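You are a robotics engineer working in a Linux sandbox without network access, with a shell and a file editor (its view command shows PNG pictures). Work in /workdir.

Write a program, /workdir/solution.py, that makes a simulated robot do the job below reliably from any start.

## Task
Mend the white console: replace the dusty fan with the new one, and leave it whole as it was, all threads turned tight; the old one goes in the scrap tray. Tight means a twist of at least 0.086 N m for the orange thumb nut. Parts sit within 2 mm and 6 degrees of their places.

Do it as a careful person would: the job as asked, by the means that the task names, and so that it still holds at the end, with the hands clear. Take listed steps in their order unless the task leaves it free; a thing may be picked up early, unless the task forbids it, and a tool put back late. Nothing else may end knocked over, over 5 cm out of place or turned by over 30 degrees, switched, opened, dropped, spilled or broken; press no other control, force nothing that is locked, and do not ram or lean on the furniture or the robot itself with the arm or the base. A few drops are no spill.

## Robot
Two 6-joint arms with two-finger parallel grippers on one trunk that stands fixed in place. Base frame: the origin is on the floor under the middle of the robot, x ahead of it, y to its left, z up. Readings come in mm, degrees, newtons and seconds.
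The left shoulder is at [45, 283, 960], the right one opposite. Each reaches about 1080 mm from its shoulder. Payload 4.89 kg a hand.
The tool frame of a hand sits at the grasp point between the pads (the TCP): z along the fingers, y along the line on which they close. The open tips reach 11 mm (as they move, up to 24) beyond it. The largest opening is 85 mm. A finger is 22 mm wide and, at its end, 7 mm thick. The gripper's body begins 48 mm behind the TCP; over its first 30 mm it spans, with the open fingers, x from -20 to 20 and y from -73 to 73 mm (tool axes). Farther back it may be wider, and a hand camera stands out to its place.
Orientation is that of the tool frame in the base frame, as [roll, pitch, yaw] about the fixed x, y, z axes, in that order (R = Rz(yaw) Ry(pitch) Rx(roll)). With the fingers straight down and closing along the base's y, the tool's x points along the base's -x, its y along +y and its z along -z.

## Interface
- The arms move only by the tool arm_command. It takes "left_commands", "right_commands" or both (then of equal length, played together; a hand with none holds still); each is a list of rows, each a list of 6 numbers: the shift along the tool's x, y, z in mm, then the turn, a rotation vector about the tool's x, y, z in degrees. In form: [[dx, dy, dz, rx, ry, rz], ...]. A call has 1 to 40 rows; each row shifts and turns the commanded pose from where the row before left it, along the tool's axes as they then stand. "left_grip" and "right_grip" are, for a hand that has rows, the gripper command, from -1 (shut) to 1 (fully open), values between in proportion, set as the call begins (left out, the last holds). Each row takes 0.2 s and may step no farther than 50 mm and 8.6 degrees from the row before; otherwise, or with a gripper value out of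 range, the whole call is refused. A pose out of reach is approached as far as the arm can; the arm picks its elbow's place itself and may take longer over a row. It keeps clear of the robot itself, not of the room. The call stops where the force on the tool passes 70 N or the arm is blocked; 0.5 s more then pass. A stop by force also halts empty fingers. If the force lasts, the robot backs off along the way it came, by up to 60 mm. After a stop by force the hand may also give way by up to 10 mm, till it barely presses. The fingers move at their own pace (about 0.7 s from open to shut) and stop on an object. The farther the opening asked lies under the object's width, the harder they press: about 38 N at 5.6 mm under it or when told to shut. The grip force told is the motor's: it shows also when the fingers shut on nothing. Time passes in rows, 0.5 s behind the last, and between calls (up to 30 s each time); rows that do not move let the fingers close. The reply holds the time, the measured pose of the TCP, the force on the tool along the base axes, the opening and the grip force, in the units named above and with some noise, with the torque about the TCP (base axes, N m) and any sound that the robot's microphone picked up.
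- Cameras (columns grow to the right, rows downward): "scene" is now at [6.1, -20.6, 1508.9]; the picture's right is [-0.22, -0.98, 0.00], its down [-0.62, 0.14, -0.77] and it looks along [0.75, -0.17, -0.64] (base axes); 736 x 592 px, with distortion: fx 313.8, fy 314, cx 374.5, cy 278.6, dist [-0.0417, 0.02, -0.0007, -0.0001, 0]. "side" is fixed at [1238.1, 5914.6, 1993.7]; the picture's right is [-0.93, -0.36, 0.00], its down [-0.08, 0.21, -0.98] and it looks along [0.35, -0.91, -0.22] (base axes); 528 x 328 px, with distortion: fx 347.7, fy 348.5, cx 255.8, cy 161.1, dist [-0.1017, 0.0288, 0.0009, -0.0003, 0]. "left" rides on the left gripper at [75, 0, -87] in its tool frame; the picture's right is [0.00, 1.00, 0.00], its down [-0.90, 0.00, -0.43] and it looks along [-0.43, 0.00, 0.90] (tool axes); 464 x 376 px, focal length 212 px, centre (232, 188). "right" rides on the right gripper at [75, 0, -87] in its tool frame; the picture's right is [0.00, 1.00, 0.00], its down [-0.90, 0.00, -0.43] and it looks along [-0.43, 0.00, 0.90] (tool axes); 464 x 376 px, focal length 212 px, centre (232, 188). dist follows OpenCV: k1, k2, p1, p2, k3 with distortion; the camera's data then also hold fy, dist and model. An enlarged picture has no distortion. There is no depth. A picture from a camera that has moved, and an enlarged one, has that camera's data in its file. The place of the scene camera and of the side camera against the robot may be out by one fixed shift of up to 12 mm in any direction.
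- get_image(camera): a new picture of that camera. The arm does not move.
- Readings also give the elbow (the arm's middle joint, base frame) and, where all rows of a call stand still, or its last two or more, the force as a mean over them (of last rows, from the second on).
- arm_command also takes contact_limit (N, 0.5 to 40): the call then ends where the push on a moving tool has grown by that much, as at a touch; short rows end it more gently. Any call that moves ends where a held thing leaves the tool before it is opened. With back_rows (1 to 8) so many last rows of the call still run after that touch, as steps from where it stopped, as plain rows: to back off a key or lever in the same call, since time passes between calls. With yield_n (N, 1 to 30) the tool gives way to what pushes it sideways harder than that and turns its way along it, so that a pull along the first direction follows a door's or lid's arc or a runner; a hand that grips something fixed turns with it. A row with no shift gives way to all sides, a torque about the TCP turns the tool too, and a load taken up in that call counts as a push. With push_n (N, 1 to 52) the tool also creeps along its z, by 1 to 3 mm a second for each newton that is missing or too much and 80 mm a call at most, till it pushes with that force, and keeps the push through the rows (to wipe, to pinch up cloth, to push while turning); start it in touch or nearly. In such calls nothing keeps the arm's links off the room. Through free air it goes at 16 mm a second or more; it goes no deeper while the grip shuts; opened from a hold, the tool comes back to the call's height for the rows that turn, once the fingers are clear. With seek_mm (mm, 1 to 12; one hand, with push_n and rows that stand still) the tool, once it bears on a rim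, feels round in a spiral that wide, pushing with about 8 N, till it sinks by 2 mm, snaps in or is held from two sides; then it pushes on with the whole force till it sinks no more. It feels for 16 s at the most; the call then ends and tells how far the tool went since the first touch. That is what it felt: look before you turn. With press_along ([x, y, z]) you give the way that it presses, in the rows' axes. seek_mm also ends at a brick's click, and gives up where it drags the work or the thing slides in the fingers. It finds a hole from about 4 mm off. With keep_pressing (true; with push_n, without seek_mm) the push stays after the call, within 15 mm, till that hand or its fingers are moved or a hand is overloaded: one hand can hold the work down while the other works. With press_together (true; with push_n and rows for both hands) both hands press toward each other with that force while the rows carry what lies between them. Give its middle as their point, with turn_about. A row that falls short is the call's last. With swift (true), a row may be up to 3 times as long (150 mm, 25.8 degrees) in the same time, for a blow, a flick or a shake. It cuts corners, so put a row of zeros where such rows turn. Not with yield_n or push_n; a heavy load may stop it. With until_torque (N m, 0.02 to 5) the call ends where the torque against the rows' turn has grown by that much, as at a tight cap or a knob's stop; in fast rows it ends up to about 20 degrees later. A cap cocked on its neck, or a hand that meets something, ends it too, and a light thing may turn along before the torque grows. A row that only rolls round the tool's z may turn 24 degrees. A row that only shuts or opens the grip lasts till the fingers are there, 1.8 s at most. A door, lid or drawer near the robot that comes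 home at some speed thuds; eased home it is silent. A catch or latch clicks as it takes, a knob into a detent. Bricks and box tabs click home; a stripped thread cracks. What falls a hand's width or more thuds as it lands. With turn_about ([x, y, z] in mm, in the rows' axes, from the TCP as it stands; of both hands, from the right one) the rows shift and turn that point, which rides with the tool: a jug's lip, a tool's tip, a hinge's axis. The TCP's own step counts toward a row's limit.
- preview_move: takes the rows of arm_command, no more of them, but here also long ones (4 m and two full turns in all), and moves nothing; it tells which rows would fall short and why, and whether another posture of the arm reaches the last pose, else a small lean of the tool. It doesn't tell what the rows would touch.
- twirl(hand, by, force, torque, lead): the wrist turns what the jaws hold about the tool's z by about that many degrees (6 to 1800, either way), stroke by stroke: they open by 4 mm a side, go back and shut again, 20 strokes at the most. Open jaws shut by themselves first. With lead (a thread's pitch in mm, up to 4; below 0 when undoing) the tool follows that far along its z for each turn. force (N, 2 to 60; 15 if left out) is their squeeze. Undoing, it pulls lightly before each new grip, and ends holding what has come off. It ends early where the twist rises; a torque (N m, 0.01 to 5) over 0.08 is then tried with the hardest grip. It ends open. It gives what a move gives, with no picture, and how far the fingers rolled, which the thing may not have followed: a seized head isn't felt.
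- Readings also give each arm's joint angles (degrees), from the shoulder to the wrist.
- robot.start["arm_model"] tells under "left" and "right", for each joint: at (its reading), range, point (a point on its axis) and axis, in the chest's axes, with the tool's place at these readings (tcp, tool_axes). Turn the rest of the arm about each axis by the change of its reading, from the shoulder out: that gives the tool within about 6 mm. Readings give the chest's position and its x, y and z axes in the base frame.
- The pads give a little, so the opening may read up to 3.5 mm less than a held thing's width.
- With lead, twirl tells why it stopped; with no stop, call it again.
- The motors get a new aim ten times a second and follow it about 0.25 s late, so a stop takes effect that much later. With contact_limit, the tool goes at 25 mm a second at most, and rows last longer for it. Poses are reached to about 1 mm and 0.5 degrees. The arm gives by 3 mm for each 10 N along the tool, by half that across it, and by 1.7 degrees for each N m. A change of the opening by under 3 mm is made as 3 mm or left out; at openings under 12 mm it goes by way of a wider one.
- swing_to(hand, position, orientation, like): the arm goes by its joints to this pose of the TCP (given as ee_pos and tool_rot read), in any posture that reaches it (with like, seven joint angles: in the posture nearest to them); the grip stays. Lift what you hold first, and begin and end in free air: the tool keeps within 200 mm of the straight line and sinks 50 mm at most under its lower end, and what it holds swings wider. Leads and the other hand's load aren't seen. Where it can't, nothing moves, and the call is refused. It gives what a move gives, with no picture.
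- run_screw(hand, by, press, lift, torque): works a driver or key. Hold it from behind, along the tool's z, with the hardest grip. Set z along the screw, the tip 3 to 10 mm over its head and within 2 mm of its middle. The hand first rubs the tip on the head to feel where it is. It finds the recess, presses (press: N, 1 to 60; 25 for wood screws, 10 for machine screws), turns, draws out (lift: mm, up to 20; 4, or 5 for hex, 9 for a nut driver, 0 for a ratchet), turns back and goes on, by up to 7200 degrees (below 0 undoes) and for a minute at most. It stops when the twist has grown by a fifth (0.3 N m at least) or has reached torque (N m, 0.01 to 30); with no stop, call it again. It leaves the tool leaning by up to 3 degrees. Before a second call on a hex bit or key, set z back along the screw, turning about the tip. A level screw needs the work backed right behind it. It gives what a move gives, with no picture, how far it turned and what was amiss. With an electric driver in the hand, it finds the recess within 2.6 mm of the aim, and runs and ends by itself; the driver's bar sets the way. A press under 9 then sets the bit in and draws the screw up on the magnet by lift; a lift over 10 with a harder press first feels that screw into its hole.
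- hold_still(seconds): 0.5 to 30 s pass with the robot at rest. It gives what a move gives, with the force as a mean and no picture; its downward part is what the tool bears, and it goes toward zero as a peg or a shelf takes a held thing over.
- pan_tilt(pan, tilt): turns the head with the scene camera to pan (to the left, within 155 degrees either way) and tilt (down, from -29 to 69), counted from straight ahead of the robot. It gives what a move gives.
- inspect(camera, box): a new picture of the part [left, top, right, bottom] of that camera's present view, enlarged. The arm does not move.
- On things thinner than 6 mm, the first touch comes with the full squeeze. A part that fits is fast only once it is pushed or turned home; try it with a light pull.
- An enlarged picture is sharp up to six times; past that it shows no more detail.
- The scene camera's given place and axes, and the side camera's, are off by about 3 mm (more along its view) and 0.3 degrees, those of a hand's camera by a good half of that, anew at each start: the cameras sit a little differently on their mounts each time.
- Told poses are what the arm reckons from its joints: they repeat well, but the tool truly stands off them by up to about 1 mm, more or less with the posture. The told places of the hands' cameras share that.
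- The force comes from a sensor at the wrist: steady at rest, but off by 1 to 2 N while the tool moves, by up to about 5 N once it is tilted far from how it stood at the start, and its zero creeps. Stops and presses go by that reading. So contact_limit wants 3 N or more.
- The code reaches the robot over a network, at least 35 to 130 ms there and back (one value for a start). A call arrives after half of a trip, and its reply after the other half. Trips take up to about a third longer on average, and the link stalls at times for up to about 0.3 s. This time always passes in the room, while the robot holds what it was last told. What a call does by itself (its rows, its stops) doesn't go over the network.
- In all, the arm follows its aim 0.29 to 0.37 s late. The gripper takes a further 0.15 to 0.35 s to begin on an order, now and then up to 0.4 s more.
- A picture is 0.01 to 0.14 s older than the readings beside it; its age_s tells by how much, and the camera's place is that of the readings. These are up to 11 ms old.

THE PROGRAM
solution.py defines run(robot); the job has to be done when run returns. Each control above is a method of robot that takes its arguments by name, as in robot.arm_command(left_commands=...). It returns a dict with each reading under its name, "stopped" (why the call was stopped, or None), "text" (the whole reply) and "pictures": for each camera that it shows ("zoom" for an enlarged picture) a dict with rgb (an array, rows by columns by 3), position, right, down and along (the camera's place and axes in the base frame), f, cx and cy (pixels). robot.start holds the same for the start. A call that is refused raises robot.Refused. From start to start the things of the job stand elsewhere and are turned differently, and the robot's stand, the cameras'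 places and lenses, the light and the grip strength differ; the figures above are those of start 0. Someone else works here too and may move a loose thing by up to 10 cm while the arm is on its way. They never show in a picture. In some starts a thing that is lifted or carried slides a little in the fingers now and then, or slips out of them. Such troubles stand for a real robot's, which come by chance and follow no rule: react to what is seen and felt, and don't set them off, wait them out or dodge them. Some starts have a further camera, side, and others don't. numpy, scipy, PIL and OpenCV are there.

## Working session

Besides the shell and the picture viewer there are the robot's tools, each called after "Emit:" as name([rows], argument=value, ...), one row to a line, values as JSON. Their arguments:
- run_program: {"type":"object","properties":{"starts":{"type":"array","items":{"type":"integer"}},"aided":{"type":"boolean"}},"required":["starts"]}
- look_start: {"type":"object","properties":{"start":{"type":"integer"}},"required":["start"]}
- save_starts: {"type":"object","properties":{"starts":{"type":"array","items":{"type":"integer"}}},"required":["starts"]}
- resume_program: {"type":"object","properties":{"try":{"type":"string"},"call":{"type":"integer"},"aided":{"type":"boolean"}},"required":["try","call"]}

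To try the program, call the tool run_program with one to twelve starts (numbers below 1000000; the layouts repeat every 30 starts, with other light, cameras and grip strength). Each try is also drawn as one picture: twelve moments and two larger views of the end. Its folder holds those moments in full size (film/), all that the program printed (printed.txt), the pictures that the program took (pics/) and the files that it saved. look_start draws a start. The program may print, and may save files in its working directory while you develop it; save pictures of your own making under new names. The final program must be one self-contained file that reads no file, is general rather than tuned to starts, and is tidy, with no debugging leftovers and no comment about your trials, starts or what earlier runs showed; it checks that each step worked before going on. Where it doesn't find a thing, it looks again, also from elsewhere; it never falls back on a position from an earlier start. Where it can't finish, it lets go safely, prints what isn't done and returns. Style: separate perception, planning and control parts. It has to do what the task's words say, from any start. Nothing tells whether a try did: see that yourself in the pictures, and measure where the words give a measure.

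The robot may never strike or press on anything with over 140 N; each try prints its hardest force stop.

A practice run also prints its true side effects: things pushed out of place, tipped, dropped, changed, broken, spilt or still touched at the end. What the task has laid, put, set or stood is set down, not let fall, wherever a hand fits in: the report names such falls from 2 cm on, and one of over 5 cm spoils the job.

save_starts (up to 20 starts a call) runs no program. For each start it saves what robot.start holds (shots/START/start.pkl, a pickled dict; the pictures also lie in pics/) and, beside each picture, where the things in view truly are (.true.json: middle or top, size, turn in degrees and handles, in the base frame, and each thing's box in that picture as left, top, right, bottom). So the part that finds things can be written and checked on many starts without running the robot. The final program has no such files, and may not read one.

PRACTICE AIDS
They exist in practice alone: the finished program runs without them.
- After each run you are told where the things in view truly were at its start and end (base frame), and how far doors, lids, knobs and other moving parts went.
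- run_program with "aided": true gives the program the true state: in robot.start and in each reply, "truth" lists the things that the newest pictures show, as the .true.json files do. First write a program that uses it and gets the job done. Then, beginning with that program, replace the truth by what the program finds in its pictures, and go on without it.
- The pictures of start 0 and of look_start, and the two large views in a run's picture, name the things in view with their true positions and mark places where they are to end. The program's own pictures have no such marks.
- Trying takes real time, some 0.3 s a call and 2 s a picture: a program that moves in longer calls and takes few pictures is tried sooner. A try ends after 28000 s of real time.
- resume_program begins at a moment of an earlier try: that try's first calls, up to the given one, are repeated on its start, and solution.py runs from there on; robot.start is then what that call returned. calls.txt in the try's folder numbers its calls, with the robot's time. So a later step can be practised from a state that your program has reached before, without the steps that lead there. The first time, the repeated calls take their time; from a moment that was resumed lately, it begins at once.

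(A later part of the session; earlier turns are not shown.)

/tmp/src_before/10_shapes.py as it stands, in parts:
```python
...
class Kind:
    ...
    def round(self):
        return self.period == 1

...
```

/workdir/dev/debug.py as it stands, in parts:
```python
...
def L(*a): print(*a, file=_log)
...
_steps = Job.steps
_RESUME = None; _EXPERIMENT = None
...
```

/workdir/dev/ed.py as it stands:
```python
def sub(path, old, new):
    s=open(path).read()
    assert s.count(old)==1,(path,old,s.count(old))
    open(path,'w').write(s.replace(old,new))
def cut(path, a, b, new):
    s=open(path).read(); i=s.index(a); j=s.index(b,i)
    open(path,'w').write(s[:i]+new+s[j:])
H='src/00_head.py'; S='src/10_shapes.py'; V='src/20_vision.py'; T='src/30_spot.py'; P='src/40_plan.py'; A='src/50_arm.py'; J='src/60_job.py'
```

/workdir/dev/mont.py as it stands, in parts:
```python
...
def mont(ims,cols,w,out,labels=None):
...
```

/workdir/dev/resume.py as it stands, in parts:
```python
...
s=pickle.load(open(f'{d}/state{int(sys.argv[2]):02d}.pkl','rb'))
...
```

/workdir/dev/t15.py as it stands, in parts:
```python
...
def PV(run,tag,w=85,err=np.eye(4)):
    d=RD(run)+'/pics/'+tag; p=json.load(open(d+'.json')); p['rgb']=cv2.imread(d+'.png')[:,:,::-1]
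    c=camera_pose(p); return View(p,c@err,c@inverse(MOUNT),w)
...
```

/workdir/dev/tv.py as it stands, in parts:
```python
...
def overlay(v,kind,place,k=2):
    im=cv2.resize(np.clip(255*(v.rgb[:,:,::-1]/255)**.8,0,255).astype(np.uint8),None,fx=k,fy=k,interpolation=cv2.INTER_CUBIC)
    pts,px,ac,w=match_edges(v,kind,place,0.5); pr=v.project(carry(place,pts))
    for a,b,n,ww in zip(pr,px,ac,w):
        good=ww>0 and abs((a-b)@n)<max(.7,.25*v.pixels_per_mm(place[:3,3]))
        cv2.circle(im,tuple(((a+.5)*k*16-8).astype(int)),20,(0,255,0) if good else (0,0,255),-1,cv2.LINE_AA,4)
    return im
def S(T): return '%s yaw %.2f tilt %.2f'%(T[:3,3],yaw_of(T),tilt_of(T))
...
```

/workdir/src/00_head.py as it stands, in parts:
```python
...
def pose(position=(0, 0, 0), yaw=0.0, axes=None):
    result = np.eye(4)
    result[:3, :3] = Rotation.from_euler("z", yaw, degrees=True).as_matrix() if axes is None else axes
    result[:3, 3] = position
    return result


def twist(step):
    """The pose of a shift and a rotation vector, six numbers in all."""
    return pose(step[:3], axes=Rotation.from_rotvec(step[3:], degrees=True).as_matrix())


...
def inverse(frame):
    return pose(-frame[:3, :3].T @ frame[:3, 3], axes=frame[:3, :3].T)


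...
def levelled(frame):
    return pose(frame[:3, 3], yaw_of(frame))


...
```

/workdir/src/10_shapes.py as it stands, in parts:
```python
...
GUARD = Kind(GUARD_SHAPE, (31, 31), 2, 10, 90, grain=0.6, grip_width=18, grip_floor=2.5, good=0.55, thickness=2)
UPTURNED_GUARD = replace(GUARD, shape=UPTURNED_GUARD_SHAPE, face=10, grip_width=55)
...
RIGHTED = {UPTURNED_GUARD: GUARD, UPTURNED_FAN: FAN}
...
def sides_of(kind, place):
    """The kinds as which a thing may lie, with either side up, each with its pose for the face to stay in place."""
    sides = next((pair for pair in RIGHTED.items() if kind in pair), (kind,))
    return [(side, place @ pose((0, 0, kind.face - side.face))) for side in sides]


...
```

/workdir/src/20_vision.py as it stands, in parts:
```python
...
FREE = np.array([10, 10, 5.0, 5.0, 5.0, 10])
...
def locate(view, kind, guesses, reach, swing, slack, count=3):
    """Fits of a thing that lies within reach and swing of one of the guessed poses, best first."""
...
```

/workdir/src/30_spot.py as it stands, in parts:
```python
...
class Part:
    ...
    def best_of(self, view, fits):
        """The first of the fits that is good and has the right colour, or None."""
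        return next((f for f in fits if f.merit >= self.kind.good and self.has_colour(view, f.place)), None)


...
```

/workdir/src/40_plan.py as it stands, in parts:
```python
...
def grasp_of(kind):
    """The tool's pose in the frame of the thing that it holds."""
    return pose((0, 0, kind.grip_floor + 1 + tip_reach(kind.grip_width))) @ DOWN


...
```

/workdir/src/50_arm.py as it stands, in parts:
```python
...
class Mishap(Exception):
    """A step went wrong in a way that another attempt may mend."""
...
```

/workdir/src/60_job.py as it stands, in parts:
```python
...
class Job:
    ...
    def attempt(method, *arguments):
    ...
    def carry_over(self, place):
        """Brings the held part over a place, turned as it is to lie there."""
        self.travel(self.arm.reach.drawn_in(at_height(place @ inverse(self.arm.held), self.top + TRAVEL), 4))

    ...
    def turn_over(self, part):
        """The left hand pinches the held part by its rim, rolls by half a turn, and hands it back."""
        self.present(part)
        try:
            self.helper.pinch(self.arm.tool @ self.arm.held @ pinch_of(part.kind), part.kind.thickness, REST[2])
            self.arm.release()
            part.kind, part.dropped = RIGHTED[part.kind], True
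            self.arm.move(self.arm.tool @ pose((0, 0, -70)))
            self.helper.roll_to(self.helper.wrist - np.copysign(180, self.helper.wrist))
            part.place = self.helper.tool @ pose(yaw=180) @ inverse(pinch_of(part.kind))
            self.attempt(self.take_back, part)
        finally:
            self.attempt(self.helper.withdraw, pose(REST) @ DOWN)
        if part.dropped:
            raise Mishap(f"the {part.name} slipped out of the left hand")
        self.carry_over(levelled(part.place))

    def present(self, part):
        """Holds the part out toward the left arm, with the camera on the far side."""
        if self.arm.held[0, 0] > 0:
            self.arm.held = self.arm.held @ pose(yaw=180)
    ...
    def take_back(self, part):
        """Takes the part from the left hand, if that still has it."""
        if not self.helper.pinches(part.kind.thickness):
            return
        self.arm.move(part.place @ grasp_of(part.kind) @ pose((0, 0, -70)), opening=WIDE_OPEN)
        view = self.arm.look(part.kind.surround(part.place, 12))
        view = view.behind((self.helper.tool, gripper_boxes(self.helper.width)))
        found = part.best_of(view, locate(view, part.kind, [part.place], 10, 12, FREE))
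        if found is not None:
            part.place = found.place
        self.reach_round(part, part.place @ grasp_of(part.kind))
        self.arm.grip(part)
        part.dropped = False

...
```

```bash
cd /workdir && cat src/40_plan.py && cat dev/build.sh && cat dev/ex/flip.py && cat dev/resume.py && ls runs | tail -20
```

```text
# ======================================================================================================
# Planning
# ======================================================================================================

DOWN = pose(axes=np.diag([-1.0, 1.0, -1.0]))    # the tool over a frame: fingers down, closing along its y
TRAVEL = 50.0           # the TCP's height over the console's top on its way from place to place
OVERVIEW = 160.0        # the same for pictures of the whole mat
WIDE_OPEN = 85.0
WRIST_STOP = 168.0      # the last joint is used up to this far either way
THREAD_PITCH = 0.7


class Reach:
    """What an arm reaches with the fingers pointing down, more or less."""
    LINKS, WRIST, SIDE_STEP, HAND = 817.0, 100.0, 134.0, 242.0
    NEAREST = 240.0     # any nearer to its foot, the hand would meet the robot

    def __init__(self, start, side):
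        self.foot = np.array(start["chest position"]) + np.array(start["arm_model"][side]["point"][0])

    def outward(self, frame):
        way = (frame[:3, 3] - self.foot) * [1, 1, 0]
        return way / np.linalg.norm(way)

    def bearing(self, tool):
        """The angle of the first joint."""
        x, y, _ = carry(tool, (0, 0, -self.HAND)) - self.foot
        side_step = np.sign(self.foot[1]) * min(self.SIDE_STEP / np.hypot(x, y), 1)
        return float(np.degrees(np.arctan2(y, x) + np.arcsin(side_step)))

    def roll(self, tool):
        """The angle of the last joint."""
        return wrap(self.bearing(tool) - yaw_of(tool @ DOWN))

    def strain(self, tool):
        """A cost that keeps the last joint away from its stops."""
        return max(abs(self.roll(tool)) - (WRIST_STOP - 20), 0)

    def spare(self, tool):
        """How much farther out the hand could go."""
        wrist = carry(tool, (0, 0, -self.HAND)) - self.foot
        lean = np.arctan2(tool[:3, 2] @ pose(yaw=self.bearing(tool))[:3, 0], -tool[2, 2])
        level = np.sqrt(max(self.LINKS ** 2 - (wrist[2] - self.WRIST * np.sin(lean)) ** 2, 0))
        return float(np.hypot(level + self.WRIST * np.cos(lean), self.SIDE_STEP) - np.hypot(*wrist[:2]))

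    def drawn_in(self, tool, spare=8.0):
        """The pose, brought as much nearer as the arm needs, and no nearer than it can come."""
        too_near = self.NEAREST - np.linalg.norm((tool[:3, 3] - self.foot)[:2])
        return pose(self.outward(tool) * max(min(self.spare(tool) - spare, 0), too_near)) @ tool

    def leaned(self, tool, pivot, most=36.0, sideways=1.0):
        """The pose, leaned back about a point by as much as the arm needs, up to a limit.

        With sideways under 1, it leans less about its x, so that both fingers stay about equally far ahead.
        """
        axis = tool[:3, :3] @ (tool[:3, :3].T @ np.cross(self.outward(tool), UP) * [sideways, 1, 0])
        for angle in range(int(most) + 1):
            turn = twist(np.r_[0, 0, 0, axis / np.linalg.norm(axis) * angle])
            leaning = pose(pivot) @ turn @ pose(-pivot) @ tool
            if self.spare(leaning) >= 6:
                break
        return leaning


def opening_for(kind):
    return kind.grip_width + 11


def grasp_of(kind):
    """The tool's pose in the frame of the thing that it holds."""
    return pose((0, 0, kind.grip_floor + 1 + tip_reach(kind.grip_width))) @ DOWN


def approach_of(kind):
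    """Where the tool stands, seen from its grasp, with the finger tips just over the thing."""
    return pose((0, 0, kind.grip_floor - kind.height - 4))


def pinch_of(kind):
    """The tool's pose, in a thing's frame, to hold it by the two faces of its rim, clear of its middle."""
    position = (17 + tip_reach(kind.thickness), 0, kind.face - kind.thickness / 2)
    return pose(position, axes=np.column_stack([(0, -1, 0), (0, 0, 1), (-1, 0, 0)]))


def hanging(tool):
    """The pose that a leaning hand has once it is swung about its wrist until the fingers point down."""
    axis = np.cross(UP, tool[:3, 2])
    swing = Rotation.from_rotvec(tilt_of(tool) * axis / np.linalg.norm(axis), degrees=True).as_matrix()
    return pose(carry(tool, (0, 0, -Reach.HAND)) - Reach.HAND * UP, axes=swing @ tool[:3, :3])


def grasp_in_reach(kind, place, reach):
    """The tool's pose to take a thing, leaned where the arm needs it, and then less deep for the tips' corners."""
    grasp, approach = place @ grasp_of(kind), approach_of(kind)
    tips = carry(grasp, (0, 0, tip_reach(kind.grip_width)))
    grasp = reach.leaned(grasp @ approach, tips, sideways=0.2) @ inverse(approach)
    dip = np.abs(place[:3, 2] @ grasp[:3, :2]) @ (11, opening_for(kind) / 2 + 7)
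    return grasp @ pose((0, 0, -dip))


def squared(held):
    """A thing's pose in the tool's frame once the pads have pushed it to their middle and in line with them."""
    turn = Rotation.from_rotvec(np.cross(held[:3, 1], (0, np.sign(held[1, 1]), 0)))
    return pose(held[:3, 3] * [1, 0, 1], axes=turn.as_matrix() @ held[:3, :3])


def outline(kind, place):
    """Points on the upper edges of a thing."""
    return carry(place, box((0, 0), kind.half, kind.face, spacing=4)[:, :3])


def clearance(tool, opening, points):
    """How near the hand comes to any of the points; under 0 if some lie inside it."""
    local = carry(inverse(tool), points)[:, None]
    boxes = gripper_boxes(opening)
    gaps = np.maximum(boxes[:, 0] - local, local - boxes[:, 1])
    return float((np.linalg.norm(np.maximum(gaps, 0), axis=-1) + np.minimum(gaps.max(-1), 0)).min())


def best_grasp(kind, place, reach, yaw, obstacles):
    """Of the poses that a lying thing could have, the one to take it by: with room for the hand and its wrist,
    with both fingers equally high, with the camera on the high side, and near a yaw."""
    def merit(option):
        tool = option @ grasp_of(kind)
        room = min(clearance(tool, opening_for(kind), obstacles), 8) - reach.strain(tool)
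        return room - 15 * abs(option[2, 1]) - 4 * option[2, 0] - abs(wrap(yaw_of(option) - yaw)) / 60

    if kind.is_nut:
        return max((pose(place[:3, 3], yaw + turn) for turn in (0, 45, -45, 90, -90)), key=merit)
    return max((place @ pose(yaw=turn) for turn in range(0, 360, kind.period)), key=merit)


def foot_of(nut_place, yaw):
    """The level frame under a fallen nut, with its x away from the nut's head, or at a yaw if that is up or down."""
    yaw = heading(-nut_place[:3, 2]) if tilt_of(nut_place) > STEEP else yaw
    return at_height(pose((nut_place @ NUT_MIDDLE)[:3, 3], yaw), carry(nut_place, NUT_HULL)[:, 2].min())


def pitched_grasp(foot, pitch):
    """The tool's pose to hold a nut that lies on a frame, pitched about its y, with the tips' corners clear of it."""
    height = max(3, 1 + 11 * abs(np.sin(np.radians(pitch))))
    return raised(foot, height) @ pitched(pitch) @ pose((0, 0, tip_reach(NUT.grip_width))) @ DOWN


def grasp_of_fallen(foot, reach, obstacles):
    """The quarter turn from a fallen nut's foot, and the tool's pose, that leave most room for the hand."""
    options = []
    for quarter, turn, shift in product(QUARTERS, (0, 20, -20), (0, -5, 5)):
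        tool = pitched_grasp(foot @ pose(yaw=quarter + turn) @ pose((shift, 0, 0)), 0)
        room = min(clearance(tool, opening_for(NUT), obstacles), 4) - reach.strain(tool)
        options.append((room - abs(shift) / 10 - abs(turn) / 40 - quarter % 180 / 90, quarter, tool))
    return max(options, key=lambda option: option[0])[1:]


def parking_spot(ground, console, reach, kind, things, margin):
    """A bare spot near the console with room for a thing and the hand, away from the rest and the bench's edge."""
    half = max(kind.half[0] + margin, 26)
    points = carry(console, np.dstack([ground.xy, np.zeros(ground.xy.shape[:2])]))
    out = np.linalg.norm((points - reach.foot)[..., :2], axis=-1)
    free = ground.xy[..., 1] > ground.FRONT + 4 * margin
    for other, place in things:
        room = 22 if other.grip_width > other.half[0] else 8    # some are taken by their outside
        free &= (np.abs(carry(inverse(place), points)[..., :2]) > np.add(other.half, room)).any(-1)
    obstacles = np.vstack([outline(other, place) for other, place in things])
    options = []
    for level, bare in ground.bare.items():
        fits = cv2.erode((bare & free).astype(np.uint8), np.ones((2 * round(half / ground.GRAIN) + 1,) * 2)) > 0
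        fits &= out > reach.NEAREST + 100
        costs = np.linalg.norm(ground.xy[fits], axis=1) + 0.4 * out[fits] + (200 if level == BENCH_TOP else 0)
        options += [(cost, *xy, level) for cost, xy in zip(costs, ground.xy[fits])]
    for _, *spot in sorted(options):
        tool = console @ pose(spot) @ grasp_of(kind)
        if (reach.spare(at_height(tool, console[2, 3] + TRAVEL)) > 15
                and clearance(tool, opening_for(kind), obstacles) > 12):
            return console @ pose(spot)
    return None


def parking_plan(ground, console, reach, kinds, things, least_margin):
    """A spot for each of the kinds, as roomy as can be had, or None."""
    for margin in range(16, least_margin - 1, -4):
        taken = list(things)
        for kind in kinds:
            spot = parking_spot(ground, console, reach, kind, taken, margin)
            if spot is None:
                break
            taken.append((kind, spot))
        else:
            return [spot for _, spot in taken[len(things):]]
    return None


def pose_in_tray(tray, held, reach, yaw, obstacles):
    """The tool's pose that lays the held fan on the tray's floor, with most room and least lean."""
    options = []
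    for x, y, turn in product((0, -7, 7, -14, 14), (0, -6, 6, -12, 12), QUARTERS):
        place = tray @ pose((x, y, TRAY_FLOOR), turn)
        above = reach.leaned(raised(place @ inverse(held), 30), place[:3, 3] + 30 * UP)
        if reach.spare(above) > 0:
            tool = raised(above, -30)
            room = min(clearance(tool, FAN.grip_width + 6, obstacles), 5) - reach.strain(tool)
            options.append((room - tilt_of(tool) / 2 - np.hypot(x, y) / 20 - abs(wrap(yaw_of(place) - yaw)) / 90, tool))
    return max(options, key=lambda option: option[0])[1] if options else None


def rows_between(start, end, step=48.0):
    """Rows of arm_command that lead straight from one pose to another."""
    shift, turn = end[:3, 3] - start[:3, 3], untwist(inverse(start) @ end)[3:]
    count = int(max(np.linalg.norm(shift) / step, np.linalg.norm(turn) / 8.4)) + 1
    frames = [pose(shift * k / count) @ start @ twist(np.r_[0, 0, 0, turn * k / count]) for k in range(count + 1)]
    return [untwist(inverse(a) @ b) for a, b in zip(frames, frames[1:])]


def roll_rows(angle, advance=0.0, step=24.0):
    """Rows that roll the tool about its z, while it goes on along it."""
    count = max(1, int(np.ceil(abs(angle) / step)))
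    return [np.array([0, 0, advance, 0, 0, angle]) / count] * count


def travel_in(angle):
    """How far a nut goes along its thread in a turn by this angle."""
    return THREAD_PITCH * angle / 360


#!/bin/sh
cd /workdir
python3 - <<'PY'
import glob
open('solution.py','w').write('\n\n\n'.join(open(f).read().strip('\n') for f in sorted(glob.glob('src/[0-9]*.py')))+'\n')
PY
[ "$1" = clean ] || cat dev/debug.py >> solution.py
python3 -m py_compile solution.py && python3 -m pyflakes solution.py 2>/dev/null | head -20
awk 'length>120 && !/^# ----/ {print FILENAME": "FNR" too long"}' src/*.py
wc -l solution.py

def _upturn(job, part):
    def once():
        if job.arm.load is not part: job.pick_up(part)
        kind = part.kind
        if kind not in RIGHTED:
            other = [k for k in sides_of(kind) if k is not kind][0]
            saved = dict(RIGHTED); RIGHTED.clear(); RIGHTED[kind] = other
            try: job.turn_over(part)
            finally: RIGHTED.clear(); RIGHTED.update(saved)
        job.lay_aside()
    job.attempt(once)
    L('=== upturned', part.name, _true(_TN[part.name]))
    part.kind = RIGHTED[part.kind]; part.dropped = True
def _EXPERIMENT(job):
    todo = _steps(job)[_RESUME['step']:]
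    _upturn(job, job.guard)
    job.attempt(*todo[0][1:])
"""resume.py RUN STEP [END] [experiment file]: builds solution.py to go on from that step"""
import numpy as np, sys,glob,pickle,zlib,base64,subprocess,os
os.chdir('/workdir'); subprocess.run(['dev/build.sh'])
d=glob.glob(f'runs/{sys.argv[1]}*')[0]
s=pickle.load(open(f'{d}/state{int(sys.argv[2]):02d}.pkl','rb'))
rest=sys.argv[3:]
if rest and rest[0].isdigit(): s['end']=int(rest.pop(0))
if os.environ.get('CALL'): s['call']=int(os.environ['CALL'])
if os.environ.get('PATCH'): exec(os.environ['PATCH'])
with open('solution.py','a') as f:
    f.write('\nimport zlib as _z, base64 as _b\n_RESUME = _pk.loads(_z.decompress(_b.b64decode(%r)))\n'%base64.b64encode(zlib.compress(pickle.dumps(s))))
    if rest: f.write(open(rest[0]).read())
print('try',os.path.basename(d),'call',s['call'])
050_start84
051_start84
052_start84
053_start84
054_start84
055_start78
056_start78
057_start64
058_start100
058_start101
058_start90
058_start91
058_start92
058_start93
058_start94
058_start95
058_start96
058_start97
058_start98
058_start99
```

```bash
cd /workdir && python3 - <<'E'
exec(open('dev/ed.py').read())
sub(J,'''        self.carry_over(levelled(part.place))

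    def present''','''        self.carry_over(levelled(part.place))
        if part.kind in RIGHTED:
            raise Mishap(f"the {part.name} is not right side up yet")

    def present''')
sub(J,'''        found = part.best_of(view, locate(view, part.kind, [part.place], 10, 12, FREE))
        if found is not None:
            part.place = found.place
        self.reach_round''','''        fits = [found for side, place in sides_of(part.kind, part.place)
                for found in locate(view, side, [place], 10, 12, FREE)]
        found = part.best_of(view, sorted(fits, key=lambda f: 0.03 * (f.kind is not part.kind) - f.merit))
        if found is not None:
            part.kind, part.place = found.kind, found.place
        self.reach_round''')
E
dev/build.sh; cat dev/tv.py; grep -n "" runs/058_start94/calls.txt | sed -n 262,330p | cut -c1-200
```

```text
1975 solution.py
import os,sys,time,glob,pickle; sys.path.insert(0,'dev')
exec(''.join(open(f).read() for f in sorted(glob.glob('src/[0-9]*.py'))))
from geo import pk,truth; from mont import mont
np.set_printoptions(precision=2,suppress=True,linewidth=170)
def V(tag,d='g18',corr=np.eye(4)):
    p=pk(tag,d); return View(p,camera_pose(p)@corr,pose(p['tcp'],axes=p['R']),p['w'])
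def overlay(v,kind,place,k=2):
    im=cv2.resize(np.clip(255*(v.rgb[:,:,::-1]/255)**.8,0,255).astype(np.uint8),None,fx=k,fy=k,interpolation=cv2.INTER_CUBIC)
    pts,px,ac,w=match_edges(v,kind,place,0.5); pr=v.project(carry(place,pts))
    for a,b,n,ww in zip(pr,px,ac,w):
        good=ww>0 and abs((a-b)@n)<max(.7,.25*v.pixels_per_mm(place[:3,3]))
        cv2.circle(im,tuple(((a+.5)*k*16-8).astype(int)),20,(0,255,0) if good else (0,0,255),-1,cv2.LINE_AA,4)
    return im
def S(T): return '%s yaw %.2f tilt %.2f'%(T[:3,3],yaw_of(T),tilt_of(T))
def start_views(s):
    st=pickle.load(open(f'shots/{s}/start.pkl','rb')); out={}
    for n,p in st['pictures'].items():
        tool=None
        if n in('left','right'): tool=pose(st[n+'_ee_pos'],axes=Rotation.from_euler('xyz',st[n+'_tool_rot'],degrees=True).as_matrix())
        out[n]=View(p,None,tool,85)
    return st,out
def RD(run): return f'runs/{run}' if os.path.isdir(f'runs/{run}') else sorted(glob.glob(f'runs/{run}*'))[0]
def RV(run,n):
    d=pickle.load(open(f'{RD(run)}/v{n:03d}.pkl','rb')); v=View.__new__(View); v.__dict__.update(d); v.rgb=d['rgb'].astype(np.float32); return v
def FITS(run):
    f=open(f'{RD(run)}/fits.pkl','rb'); out=[]
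    while True:
        try: out.append(pickle.load(f))
        except EOFError: return out
def show(run,ns,cols=3,w=620,refit=False):
    F=FITS(run); ims=[];L=[]
    for n in ns:
        v=RV(run,n); fs=[f for f in F if f[0]==n]
        if not fs: ims.append(np.clip(255*(v.rgb[:,:,::-1]/255)**.8,0,255).astype(np.uint8)); L.append(str(n)); continue
        _,name,gs,a,k,res,scr=fs[-1]; kind=globals()[name]; v.screens=scr; place=res[0][0]; q=res[0][1]
        if refit: f=locate(v,kind,gs,*a,**k)[0]; place,q=f.place,f.quality
        ims.append(overlay(v,kind,place)); L.append('%d %s %.2f'%(n,name,q))
    mont(ims,cols,w,'dev/t.png',L)
262:262 501.6 s arm_command
263:263 503.4 s arm_command
264:264 504.6 s arm_command
265:265 507.2 s arm_command
266:266 509.1 s arm_command
267:267 509.1 s inspect
268:268 511.4 s arm_command
269:269 514.6 s arm_command
270:270 517.1 s arm_command
271:271 519.5 s arm_command
272:272 520.9 s arm_command
273:273 522.4 s arm_command
274:274 523.6 s arm_command
275:275 524.8 s arm_command
276:276 527.1 s arm_command
277:277 528.7 s arm_command
278:278 528.7 s inspect
279:279 530.9 s arm_command
280:280 531.9 s arm_command
281:281 533.5 s arm_command
282:282 534.8 s arm_command
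283:283 536.0 s arm_command
284:284 537.4 s arm_command
285:285 539.2 s arm_command
286:286 539.3 s inspect
287:287 540.8 s arm_command
288:288 541.9 s arm_command
289:289 543.5 s arm_command
290:290 544.7 s arm_command
291:291 546.1 s arm_command
292:292 547.6 s arm_command
293:293 549.4 s arm_command
294:294 549.4 s inspect
295:295 551.6 s arm_command
296:296 552.6 s arm_command
297:297 554.2 s arm_command
298:298 555.4 s arm_command
299:299 556.7 s arm_command
300:300 558.1 s arm_command
301:301 559.9 s arm_command
302:302 560.0 s inspect
303:303 561.6 s arm_command
304:304 562.8 s arm_command
305:305 564.5 s arm_command
306:306 565.7 s arm_command
307:307 567.1 s arm_command
308:308 568.4 s arm_command
309:309 570.2 s arm_command
310:310 570.2 s inspect
311:311 571.8 s arm_command
312:312 572.8 s arm_command
313:313 574.4 s arm_command
314:314 575.5 s arm_command
315:315 576.7 s arm_command
316:316 578.1 s arm_command
317:317 579.9 s arm_command
318:318 580.0 s inspect
319:319 582.1 s arm_command
320:320 583.1 s arm_command
321:321 584.8 s arm_command
322:322 586.0 s arm_command
323:323 587.2 s arm_command
324:324 588.7 s arm_command
325:325 590.5 s arm_command
326:326 590.5 s inspect
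327:327 592.1 s arm_command
328:328 593.3 s arm_command
329:329 594.9 s arm_command
330:330 596.2 s arm_command
```

```bash
cd /workdir && ls runs/058_start94/pics | sed -n 1,400p | grep png | tr '\n' ' '; cat runs/058_start94/printed.txt
```

```text
000_left.png 000_right.png 000_scene.png 000_side.png 005_right.png 014_right.png 018_right.png 020_right.png 023_right.png 025_right.png 028_right.png 030_right.png 033_right.png 035_right.png 046_zoom.png 055_right.png 067_zoom.png 076_right.png 077_zoom.png 121_right.png 122_zoom.png 161_right.png 162_zoom.png 172_zoom.png 180_right.png 181_zoom.png 191_zoom.png 193_zoom.png 194_zoom.png 201_zoom.png 203_zoom.png 206_zoom.png 208_zoom.png 210_zoom.png 212_zoom.png 222_right.png 223_zoom.png 232_right.png 233_zoom.png 235_zoom.png 237_zoom.png 248_right.png 250_zoom.png 252_zoom.png 263_zoom.png 275_zoom.png 291_right.png 294_zoom.png 296_zoom.png 310_zoom.png 322_zoom.png 330_zoom.png 339_zoom.png 347_zoom.png 355_zoom.png 364_zoom.png 372_zoom.png Setback: the guard slipped out of the fingers.
Setback: the guard slipped out of the fingers.
Setback: the fingers did not get hold of the guard.
Setback: the fingers did not get hold of the guard.
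Setback: the fingers did not get hold of the guard.
Setback: the fingers did not get hold of the guard.
Setback: the fingers did not get hold of the guard.
Setback: the fingers did not get hold of the guard.
Setback: the fingers did not get hold of the guard.
Stopped: the fingers did not get hold of the guard. Not done: fit the guard; fit the second nut; fit the first nut; fit the dust filter; fit the hatch; check the work.
```

```bash
cd /workdir && cat > dev/t17.py <<'E'
__name__='x'
exec(open('dev/t15.py').read())
ims=[];L=[]
for tag in ('275_zoom','322_zoom','330_zoom','347_zoom'):
    v=PV('058_start94',tag,85,twist(np.r_[0,0,2,0,0,0]))
    # expected: the tool stands 70 behind the grasp of GUARD
    place=v.tool@pose((0,0,70))@inverse(grasp_of(GUARD))
    res={}
    for side,pl in sides_of(GUARD,place):
        fs=locate(v,side,[pl],10,12,FREE)
        res[side.face]=fs[0]
        ims.append(overlay(v,side,fs[0].place)); L.append('%s %d %.2f'%(tag,side.face,fs[0].merit))
        print(tag,side.face,S(fs[0].place),round(fs[0].merit,3),S(pl))
mont(ims,4,480,'dev/t.png',L)
E
python3 dev/t17.py
```

```text
275_zoom 10 [710.99  -9.21 897.99] yaw 146.43 tilt 25.00 0.71 [709.4   -8.17 897.79] yaw 146.31 tilt 25.08
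275_zoom 2 [713.78 -10.97 905.15] yaw 146.42 tilt 25.13 0.797 [712.24 -10.03 905.03] yaw 146.31 tilt 25.08
322_zoom 10 [712.44  -9.01 898.26] yaw 147.26 tilt 23.80 0.771 [710.86  -9.15 898.99] yaw 146.92 tilt 23.72
322_zoom 2 [715.17 -10.77 905.55] yaw 147.25 tilt 23.89 0.633 [713.54 -10.93 906.32] yaw 146.92 tilt 23.72
330_zoom 10 [712.3   -9.25 897.96] yaw 147.30 tilt 23.92 0.777 [710.25  -7.74 898.46] yaw 147.51 tilt 24.26
330_zoom 2 [715.   -10.99 905.21] yaw 147.20 tilt 24.04 0.628 [713.    -9.54 905.76] yaw 147.51 tilt 24.26
347_zoom 10 [712.55  -9.18 897.91] yaw 147.31 tilt 23.95 0.764 [711.1   -7.62 897.46] yaw 147.35 tilt 23.94
347_zoom 2 [715.21 -10.91 905.03] yaw 147.11 tilt 24.47 0.611 [713.83  -9.37 904.77] yaw 147.35 tilt 23.94
```

```bash
cd /workdir && for d in runs/*; do if [ -f $d/state09.pkl ]; then echo -n "$(basename $d) "; fi; done; echo; cat dev/debug.py
```

```text
018_start3 020_start1 020_start10 020_start13 020_start7 032_start1 032_start11 032_start12 032_start17 032_start18 032_start21 032_start22 032_start26 032_start5 032_start7 032_start8 036_start14 036_start15 036_start16 036_start2 036_start20 036_start3 036_start4 036_start6 036_start9 037_start0 037_start10 037_start13 037_start19 037_start21 037_start23 037_start24 037_start25 037_start26 037_start28 037_start29 038_start31 038_start32 038_start33 038_start34 038_start35 038_start37 038_start38 038_start42 038_start46 038_start47 038_start48 038_start57 039_start30 039_start36 039_start39 039_start40 039_start41 039_start43 039_start44 039_start45 039_start49 039_start50 039_start51 039_start52 041_start53 041_start54 041_start55 041_start56 041_start58 041_start59 041_start60 041_start61 041_start62 041_start63 041_start64 041_start65 042_start66 042_start67 042_start68 042_start69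 042_start70 042_start71 042_start72 042_start74 042_start75 042_start76 042_start77 049_start78 049_start79 049_start80 049_start81 049_start82 049_start83 049_start84 049_start85 049_start86 049_start87 049_start88 049_start89 


# ---- development only
import pickle as _pk, os as _os, traceback as _tb, time as _time
_log = open("log.txt", "w", buffering=1); _n = [0]; _t = [0]; _calls = [0]
np.set_printoptions(precision=2, suppress=True, linewidth=200)
def _S(T): return '%s y%.2f t%.2f' % (T[:3, 3], yaw_of(T), tilt_of(T))
_J = [None]; _seen = set(); _T = [None]
def _C(T):
    j = _J[0]
    return _S(T if j is None or j.console is None else inverse(j.console) @ T)
def L(*a): print(*a, file=_log)
class _Robot:
    def __init__(s, r): s.r = r; s.start = r.start; s.Refused = r.Refused
    def __getattr__(s, n):
        f = getattr(s.r, n)
        def call(**k):
            rep = f(**k); _calls[0] += 1
            if 't' in rep: _t[0] = rep['t']
            if 'left_commands' in k and 'left_ee_pos' in rep:
                T = pose(rep['left_ee_pos'], axes=Rotation.from_euler('xyz', rep['left_tool_rot'], degrees=True).as_matrix())
                extra = [l for l in rep['text'].split('\n') if not l.startswith(('t:', 'left_', 'right_', 'chest', 'head pan', 'stopped in row', 'left joints', 'right joints'))]
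                L('  #%d t%.0f LEFT n%d %s' % (_calls[0], rep['t'], len(k['left_commands']), {a[-6:]: round(b, 2) for a, b in k.items() if not isinstance(b, (list, str))}),
                  _C(T), np.round(rep['left_joint angles']), 'F', rep['left_contact_force'], 'FR', rep['right_contact_force'], 'w', rep['left_width'], rep['left_finger_force'], (rep['stopped'] or '')[:200], *extra)
            elif 'right_ee_pos' in rep:
                rows = k.get('right_commands', [])
                T = pose(rep['right_ee_pos'], axes=Rotation.from_euler('xyz', rep['right_tool_rot'], degrees=True).as_matrix())
                extra = [l for l in rep['text'].split('\n') if not l.startswith(('t:', 'left_', 'right_', 'chest', 'head pan', 'stopped in row', 'left joints', 'right joints'))]
                L('  #%d t%.0f %s n%d %s' % (_calls[0], rep['t'], '' if n == 'arm_command' else n, len(rows), {a[-6:]: round(b, 2) for a, b in k.items() if not isinstance(b, (list, str))}),
                  _C(T @ DOWN), 'j%.0f' % rep['right_joint angles'][-1], 'F', rep['right_contact_force'], 'Tz', rep['right_ft_torque'][2], 'w', rep['right_width'], rep['right_finger_force'], (rep['stopped'] or '').replace('(right hand): ','').replace('the force on the tool changed by as much as was asked','touch').split('; the commanded')[0][:150], *extra)
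            if rep.get('truth'): _T[0] = rep['truth']
            for x in rep.get('truth') or []:
                if 'centre' in x and any(w in x['name'] for w in ('fan', 'nut', 'guard', 'filter', 'tray', 'white')):
                    key = (x['name'], tuple(x['centre']), x.get('yaw'), x.get('tilt'))
                    if key not in _seen:
                        _seen.add(key); j = _J[0]
                        T = pose((*x['centre'][:2], x['foot_top_z'][0]), x.get('yaw') or 0)
                        L('      TRUE', x['name'], _C(T), 'tilt', x.get('tilt'), {a: b for a, b in x.items() if a not in ('name', 'centre', 'yaw', 'tilt', 'foot_top_z', 'size', 'box')})
            return rep
        return call
_look = Arm.look
def look(self, points=None):
    v = _look(self, points); _n[0] += 1; v.n = _n[0]
    j = _J[0]
    _pk.dump(dict(v.__dict__, rgb=np.clip(v.rgb, 0, 255).astype(np.uint8), console=j.console, truth=_T[0], held=self.held, load=self.load and self.load.name), open('v%03d.pkl' % v.n, 'wb'))
    L('  #%d view %d%s' % (_calls[0], v.n, '' if points is None else ' zoom'))
    return v
Arm.look = look
_locate = locate
_names = {id(globals()[n]): n for n in 'HATCH FILTER GUARD FAN NUT TRAY CONSOLE CLOSED_CONSOLE UPTURNED_GUARD UPTURNED_FAN NUT_BY_ENDS'.split()}
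def locate(view, kind, guesses, *a, **k):
    t = _time.process_time(); fs = _locate(view, kind, guesses, *a, **k)
    if not fs: L('    fit none'); return fs
    _pk.dump((getattr(view, 'n', 0), _names[id(kind)], guesses, a, k, [(f.place, f.quality, f.seen) for f in fs], view.screens), open('fits.pkl', 'ab'))
    L('    fit v%d %s' % (getattr(view, 'n', 0), _names[id(kind)]), _C(fs[0].place), 'vs guess', untwist(inverse(guesses[0]) @ fs[0].place), 'q', [round(f.merit, 2) for f in fs[:4]], 'seen %.2f' % fs[0].seen, '%.1fs' % (_time.process_time() - t))
    return fs
_lfn = locate_nut
def locate_nut(views, guess, levels):
    fs = _lfn(views, guess, levels)
    for tag, g in (('upright', [f for f in fs if fall_of(f.place) < 5]), ('upturned', [f for f in fs if fall_of(f.place) > 175]), ('toppled', [f for f in fs if tilt_of(f.place) > 5])):
        g = sorted(g, key=lambda f: -f.merit)
        if g:
            m = inverse(_J[0].console) @ g[0].place @ NUT_MIDDLE
            other = [f.merit for f in g if f.place[:3, 2] @ g[0].place[:3, 2] < 0.5]
            L('    NUT', tag, '%.2f' % g[0].merit, m[:3, 3], 'axis', m[:3, 2], 'other %.2f' % max(other, default=0))
    return fs
def _trace(name):
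    f = getattr(Job, name)
    def g(self, *a, **k):
        L('%s %s t%.0f #%d' % (name, ' '.join(x.name for x in a if isinstance(x, Part)), _t[0], _calls[0]))
        try: r = f(self, *a, **k)
        except (Mishap, Unfinished) as e:
            L('!!', name, type(e).__name__, e); raise
        if name == 'measure_console': L('   console', _S(self.console), 'cam', untwist(self.arm.camera_error), 'bal', self.arm.balance)
        if name == 'survey': L('   ', [(p.name, _C(s)) for p, s in self.spots.items()], _C(self.tray.place), _C(self.new_fan.place))
        if name in ('measure_held', 'close_on'): L('    held', untwist(grasp_of(self.arm.load.kind) @ self.arm.held))
        return r
    setattr(Job, name, g)
for _name in 'find_console measure_console survey find take close_on measure_held set_down take_out lay_aside scrap lower_over_seat examine put_in unscrew screw_on tighten check let_go turn_over present take_back recover dig_out stand_up'.split():
    if hasattr(Job, _name): _trace(_name)
_init = Job.__init__
def _i(self, robot): _J[0] = self; _init(self, robot)
Job.__init__ = _i
_steps = Job.steps
_RESUME = None; _EXPERIMENT = None
_PF = ('seat', 'place', 'seated', 'dropped')
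def _state(j):
    a = j.arm; ix = lambda p: None if p is None else j.parts.index(p)
    st = j.robot.start
    start = {k: v for k, v in st.items() if k not in ('pictures', 'truth')}
    start['pictures'] = {n: dict(st['pictures'][n], rgb=np.zeros(np.shape(st['pictures'][n]['rgb']), np.uint8)) for n in ('left', 'right')}
    return dict(call=_calls[0], start=start, console=j.console, spots={ix(p): s for p, s in j.spots.items()}, parts=[{k: getattr(p, k) for k in _PF} for p in j.parts], kinds=[_names[id(p.kind)] for p in j.parts],
                arm=dict(camera_error=a.camera_error, balance=a.balance, held=a.held), load=ix(a.load))
def _restore(j, s):
    j.console = s['console']; j.spots = {j.parts[i]: v for i, v in s['spots'].items()}
    for p, d in zip(j.parts, s['parts']): p.__dict__.update(d)
    for p, n in zip(j.parts, s.get('kinds', [])): p.kind = globals()[n]
    j.arm.__dict__.update(s['arm']); j.arm.load = None if s['load'] is None else j.parts[s['load']]
def steps(self):
    out = []
    def wrapped(i, f):
        def g(*a):
            if not _os.path.exists('state%02d.pkl' % i):
                _pk.dump(dict(_state(self), step=i), open('state%02d.pkl' % i, 'wb')); L('STEP %d call %d' % (i, _calls[0]))
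            return f(*a)
        return g
    out = [(s[0], wrapped(i, s[1]), *s[2:]) for i, s in enumerate(_steps(self))]
    if _RESUME:
        _restore(self, _RESUME); self.arm.note(self.robot.r.start); self.helper.note(self.robot.r.start); out = out[_RESUME['step']:_RESUME.get('end')]
    if _EXPERIMENT: return [('experiment', _EXPERIMENT, self)]
    return out
Job.steps = steps
_run = run
def run(robot):
    r = _Robot(robot)
    if _RESUME: _RESUME['start']['pictures'].setdefault('left', _RESUME['start']['pictures']['right']); r.start = _RESUME['start']; _calls[0] = _RESUME['call']
    try: _run(r)
    except Exception: _tb.print_exc(); _tb.print_exc(file=_log)
    print('time', _t[0], 'calls', _calls[0], 'views', _n[0])
def _true(name, near=None):
    c = [x for x in _T[0] if name in x['name'] and 'centre' in x]
    if not c: return 'unseen'
    near = _J[0].arm.tool if near is None else near
    x = min(c, key=lambda x: np.hypot(*(np.array(x['centre'][:2]) - near[:2, 3])))
    return '%s tilt %s' % (_C(pose((*x['centre'][:2], x['foot_top_z'][0]), x.get('yaw') or 0)), x.get('tilt'))
_TN = {'hatch': 'fan hatch', 'dust filter': 'dust filter', 'guard': 'fan guard', 'new fan': 'new fan', 'dusty fan': 'dusty fan', 'first nut': 'thumb nut', 'second nut': 'thumb nut', 'scrap tray': 'scrap tray'}
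```

```bash
cd /workdir && cat > dev/ex/misread.py <<'E'

def _EXPERIMENT(job):
    todo = _steps(job)[_RESUME['step']:]
    part = job.guard
    job.attempt(job.pick_up, part)
    saved = dict(RIGHTED); real = job.take_back
    def fake(p):
        job.take_back = real
        RIGHTED.clear(); RIGHTED.update(saved)
        p.kind, p.place = [s for s in sides_of(p.kind, p.place) if s[0] is GUARD][0]
        return real(p)
    job.take_back = fake
    RIGHTED.clear(); RIGHTED[GUARD] = UPTURNED_GUARD
    try: job.turn_over(part)
    except Mishap as m: print('staged:', m)
    RIGHTED.clear(); RIGHTED.update(saved)
    job.attempt(*todo[0][1:])
E
python3 dev/resume.py 049_start80 9 dev/ex/misread.py; tail -3 runs/049_start80/printed.txt
```

```text
1975 solution.py
try 049_start80 call 201
Setback: the hatch slipped out of the fingers.
Setback: the first nut slipped out of the fingers.
time 811.1 calls 424 views 73
```

Emit:
resume_program(try="049_start80", call=201, aided=true)

```text
start 80: the program ran to its end; ended at 585 s after 111 calls; force stops 0; side effects: none; picture: runs/059_start80/film.png
truly, at the start (base frame, mm): new fan middle [549.0, 124.0, 757.0], turned 124.0 degrees; fan hatch middle [746.0, -4.0, 821.0], turned -45.0 degrees; scrap top [661.0, 216.0, 754.0], turned -45.0 degrees; scrap tray middle [661.0, 216.0, 762.0], turned -45.0 degrees; yellow small plug middle [569.0, 358.0, 749.0], turned 135.0 degrees; blue flat plug middle [548.0, 391.0, 749.0], turned 135.0 degrees; purple small plug middle [513.0, 410.0, 749.0], turned 135.0 degrees; white console middle [746.0, -4.0, 784.0], turned -45.0 degrees; yellow lead middle [669.0, 458.0, 747.0]; red flat plug middle [493.0, 443.0, 749.0], turned 135.0 degrees;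 blue lead middle [649.0, 492.0, 747.0]; purple lead middle [613.0, 510.0, 747.0]; green small plug middle [459.0, 463.0, 749.0], turned 135.0 degrees; lead mat middle [617.0, 514.0, 742.0], turned -45.0 degrees; console work board middle [767.0, 18.0, 749.0], turned -45.0 degrees; red lead middle [594.0, 544.0, 747.0]
truly, at the end (base frame, mm): new fan middle [746.0, -3.0, 783.0], turned 135.0 degrees; fan guard middle [746.0, -3.0, 796.0], turned -135.0 degrees; dust filter middle [385.0, 235.0, 747.0], turned -45.0 degrees; orange thumb nut middle [492.0, 183.0, 755.0], turned -97.0 degrees; orange thumb nut middle [538.0, 218.0, 755.0], turned -92.0 degrees; fan hatch middle [901.0, -209.0, 759.0], turned -45.0 degrees; dusty fan middle [660.0, 217.0, 761.0], turned -45.0 degrees; scrap top [661.0, 216.0, 754.0], turned -45.0 degrees; white console middle [746.0, -3.0, 784.0], turned -45.0 degrees; console work board middle [767.0, 18.0, 749.0], turned -45.0 degrees; scrap tray middle [661.0, 216.0, 762.0], turned -45.0 degrees; console leaflet middle [1004.0, 292.0, 873.0], turned -66.0 degrees; green lead middle [559.0, 563.0, 747.0]; green small plug middle [459.0, 463.0, 749.0], turned 135.0 degrees
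staged: the guard is not right side up yet
Setback: the guard slipped out of the fingers.
The new fan is in, the console is closed, and the dusty fan lies in the scrap tray.
time 584.8 calls 312 views 15
```

```bash
cd /workdir && grep -v "^  #" runs/059_start80/log.txt | grep -v "    fit" | cut -c1-170 | head -70; dev/build.sh clean; python3 - <<'E'
import re,collections
s=open('/workdir/solution.py').read()
names=set(re.findall(r'^(?:def|class) (\w+)',s,re.M))|set(re.findall(r'^    def (\w+)',s,re.M))|set(re.findall(r'^([A-Z_]{2,})\b',s,re.M))
c=collections.Counter(re.findall(r'\w+',s))
print([n for n in names if c[n]<2])
E
```

```text
find guard t0 #201
examine guard t0 #201
      TRUE new fan [  0.33   0.11 -42.39] y-179.92 t0.04 tilt 0 {}
      TRUE fan hatch [255.65 -35.62 -68.31] y0.08 t0.04 tilt 0 {}
      TRUE scrap tray [-214.75   94.55  -68.49] y0.08 t0.04 tilt 0 {}
      TRUE white console [  0.34   0.09 -68.39] y0.08 t0.04 tilt 0 {}
      TRUE fan guard [-395.67   20.76  -78.48] y0.08 t0.04 tilt 0 {}
      TRUE dust filter [-423.1   -87.46  -78.43] y0.08 t0.04 tilt 0 {}
close_on guard t397 #205
    held [-0.34  0.    0.51  0.   -0.1   0.  ]
      TRUE fan guard [-394.97   21.48  -64.48] y0.08 t0.04 tilt 0 {}
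      TRUE fan guard [-396.4    21.53   22.52] y0.08 t0.04 tilt 0 {}
turn_over guard t416 #212
present guard t416 #212
      TRUE fan guard [-394.99   21.53   21.52] y-165.92 t0.04 tilt 0 {}
      TRUE fan guard [-166.53  -29.75   65.59] y-164.92 t0.04 tilt 25 {}
measure_held  t421 #214
      TRUE orange thumb nut [-310.73  -48.41  -68.42] y-51.92 t0.04 tilt 0 {}
      TRUE orange thumb nut [-303.03    8.87  -68.46] y-46.92 t0.04 tilt 0 {}
    held [-0.23 -0.03  0.13  0.08 -0.3   0.14]
      TRUE fan guard [-167.24  -29.05   66.59] y-164.92 t0.04 tilt 25 {}
      TRUE fan guard [-166.53  -29.75   66.59] y-164.92 t0.04 tilt 25 {}
      TRUE fan guard [-170.06  -30.47   57.59] y-165.92 t0.04 tilt 154 {}
take_back guard t439 #224
      TRUE fan guard [-170.06  -30.47   56.59] y-165.92 t0.04 tilt 153 {}
      TRUE fan guard [-170.77  -29.76   56.59] y-165.92 t0.04 tilt 154 {}
      TRUE fan guard [-170.06  -30.47   56.59] y-165.92 t0.04 tilt 154 {}
      TRUE fan guard [-170.06  -29.06   56.59] y-165.92 t0.04 tilt 154 {}
      TRUE fan guard [-170.77  -29.76   56.59] y-165.92 t0.04 tilt 154 {}
      TRUE fan guard [-172.18  -29.78   25.59] y-165.92 t0.04 tilt 180 {}
!! turn_over Mishap the guard is not right side up yet
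put_in guard t458 #236
take_out guard t458 #236
take guard t458 #236
turn_over guard t458 #236
present guard t458 #236
      TRUE fan guard [-166.53  -29.75   65.59] y-165.92 t0.04 tilt 155 {}
measure_held  t460 #237
    held [-0.68 -0.01 -0.73  0.11 -0.08  0.08]
      TRUE fan guard [-166.53  -29.75   65.59] y-165.92 t0.04 tilt 155 {}
      TRUE fan guard [-167.24  -29.05   65.59] y-165.92 t0.04 tilt 155 {}
      TRUE fan guard [-165.82  -29.04   65.59] y-165.92 t0.04 tilt 155 {}
      TRUE fan guard [-163.    -29.04   73.59] y-165.92 t0.04 tilt 25 {}
take_back guard t478 #247
      TRUE fan guard [-163.7   -28.33   72.59] y-165.92 t0.04 tilt 25 {}
      TRUE fan guard [-165.11  -28.36   22.59] y-165.92 t0.04 tilt 0 {}
lay_aside  t496 #259
      TRUE fan guard [-179.94  -23.49  -68.41] y80.08 t0.04 tilt 180 {}
!! lay_aside Mishap the guard slipped out of the fingers
!! take_out Mishap the guard slipped out of the fingers
!! put_in Mishap the guard slipped out of the fingers
put_in guard t500 #261
take guard t500 #261
find guard t500 #261
      TRUE dusty fan [-216.17   94.55  -64.49] y0.08 t0.04 tilt 0 {}
examine guard t502 #263
close_on guard t509 #267
    held [ 0.14  0.   -0.59  0.   -0.3  -0.  ]
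      TRUE fan guard [-179.95  -23.48  -55.41] y80.08 t0.04 tilt 180 {}
      TRUE fan guard [-180.67  -24.14   25.59] y80.08 t0.04 tilt 180 {}
turn_over guard t526 #274
present guard t526 #274
      TRUE fan guard [-180.67  -24.14   25.59] y-75.92 t0.04 tilt 179 {}
      TRUE fan guard [-166.53  -29.75   66.59] y-72.92 t0.04 tilt 155 {}
measure_held  t530 #276
    held [ 0.1   0.23  0.34  1.   -0.58 -0.03]
      TRUE fan guard [-167.24  -29.05   66.59] y-73.92 t0.04 tilt 155 {}
      TRUE fan guard [-163.71  -26.92   73.59] y104.08 t0.04 tilt 25 {}
take_back guard t548 #286
      TRUE fan guard [-164.41  -26.21   73.59] y104.08 t0.04 tilt 25 {}
1849 solution.py
[]
```

```bash
cd /workdir && rm -rf dev/src_bak_e && cp -r src dev/src_bak_e && cp solution.py dev/solution_e.py && md5sum solution.py
```

```text
3d292b83a5103c27163b87b1abf8018f  solution.py
```

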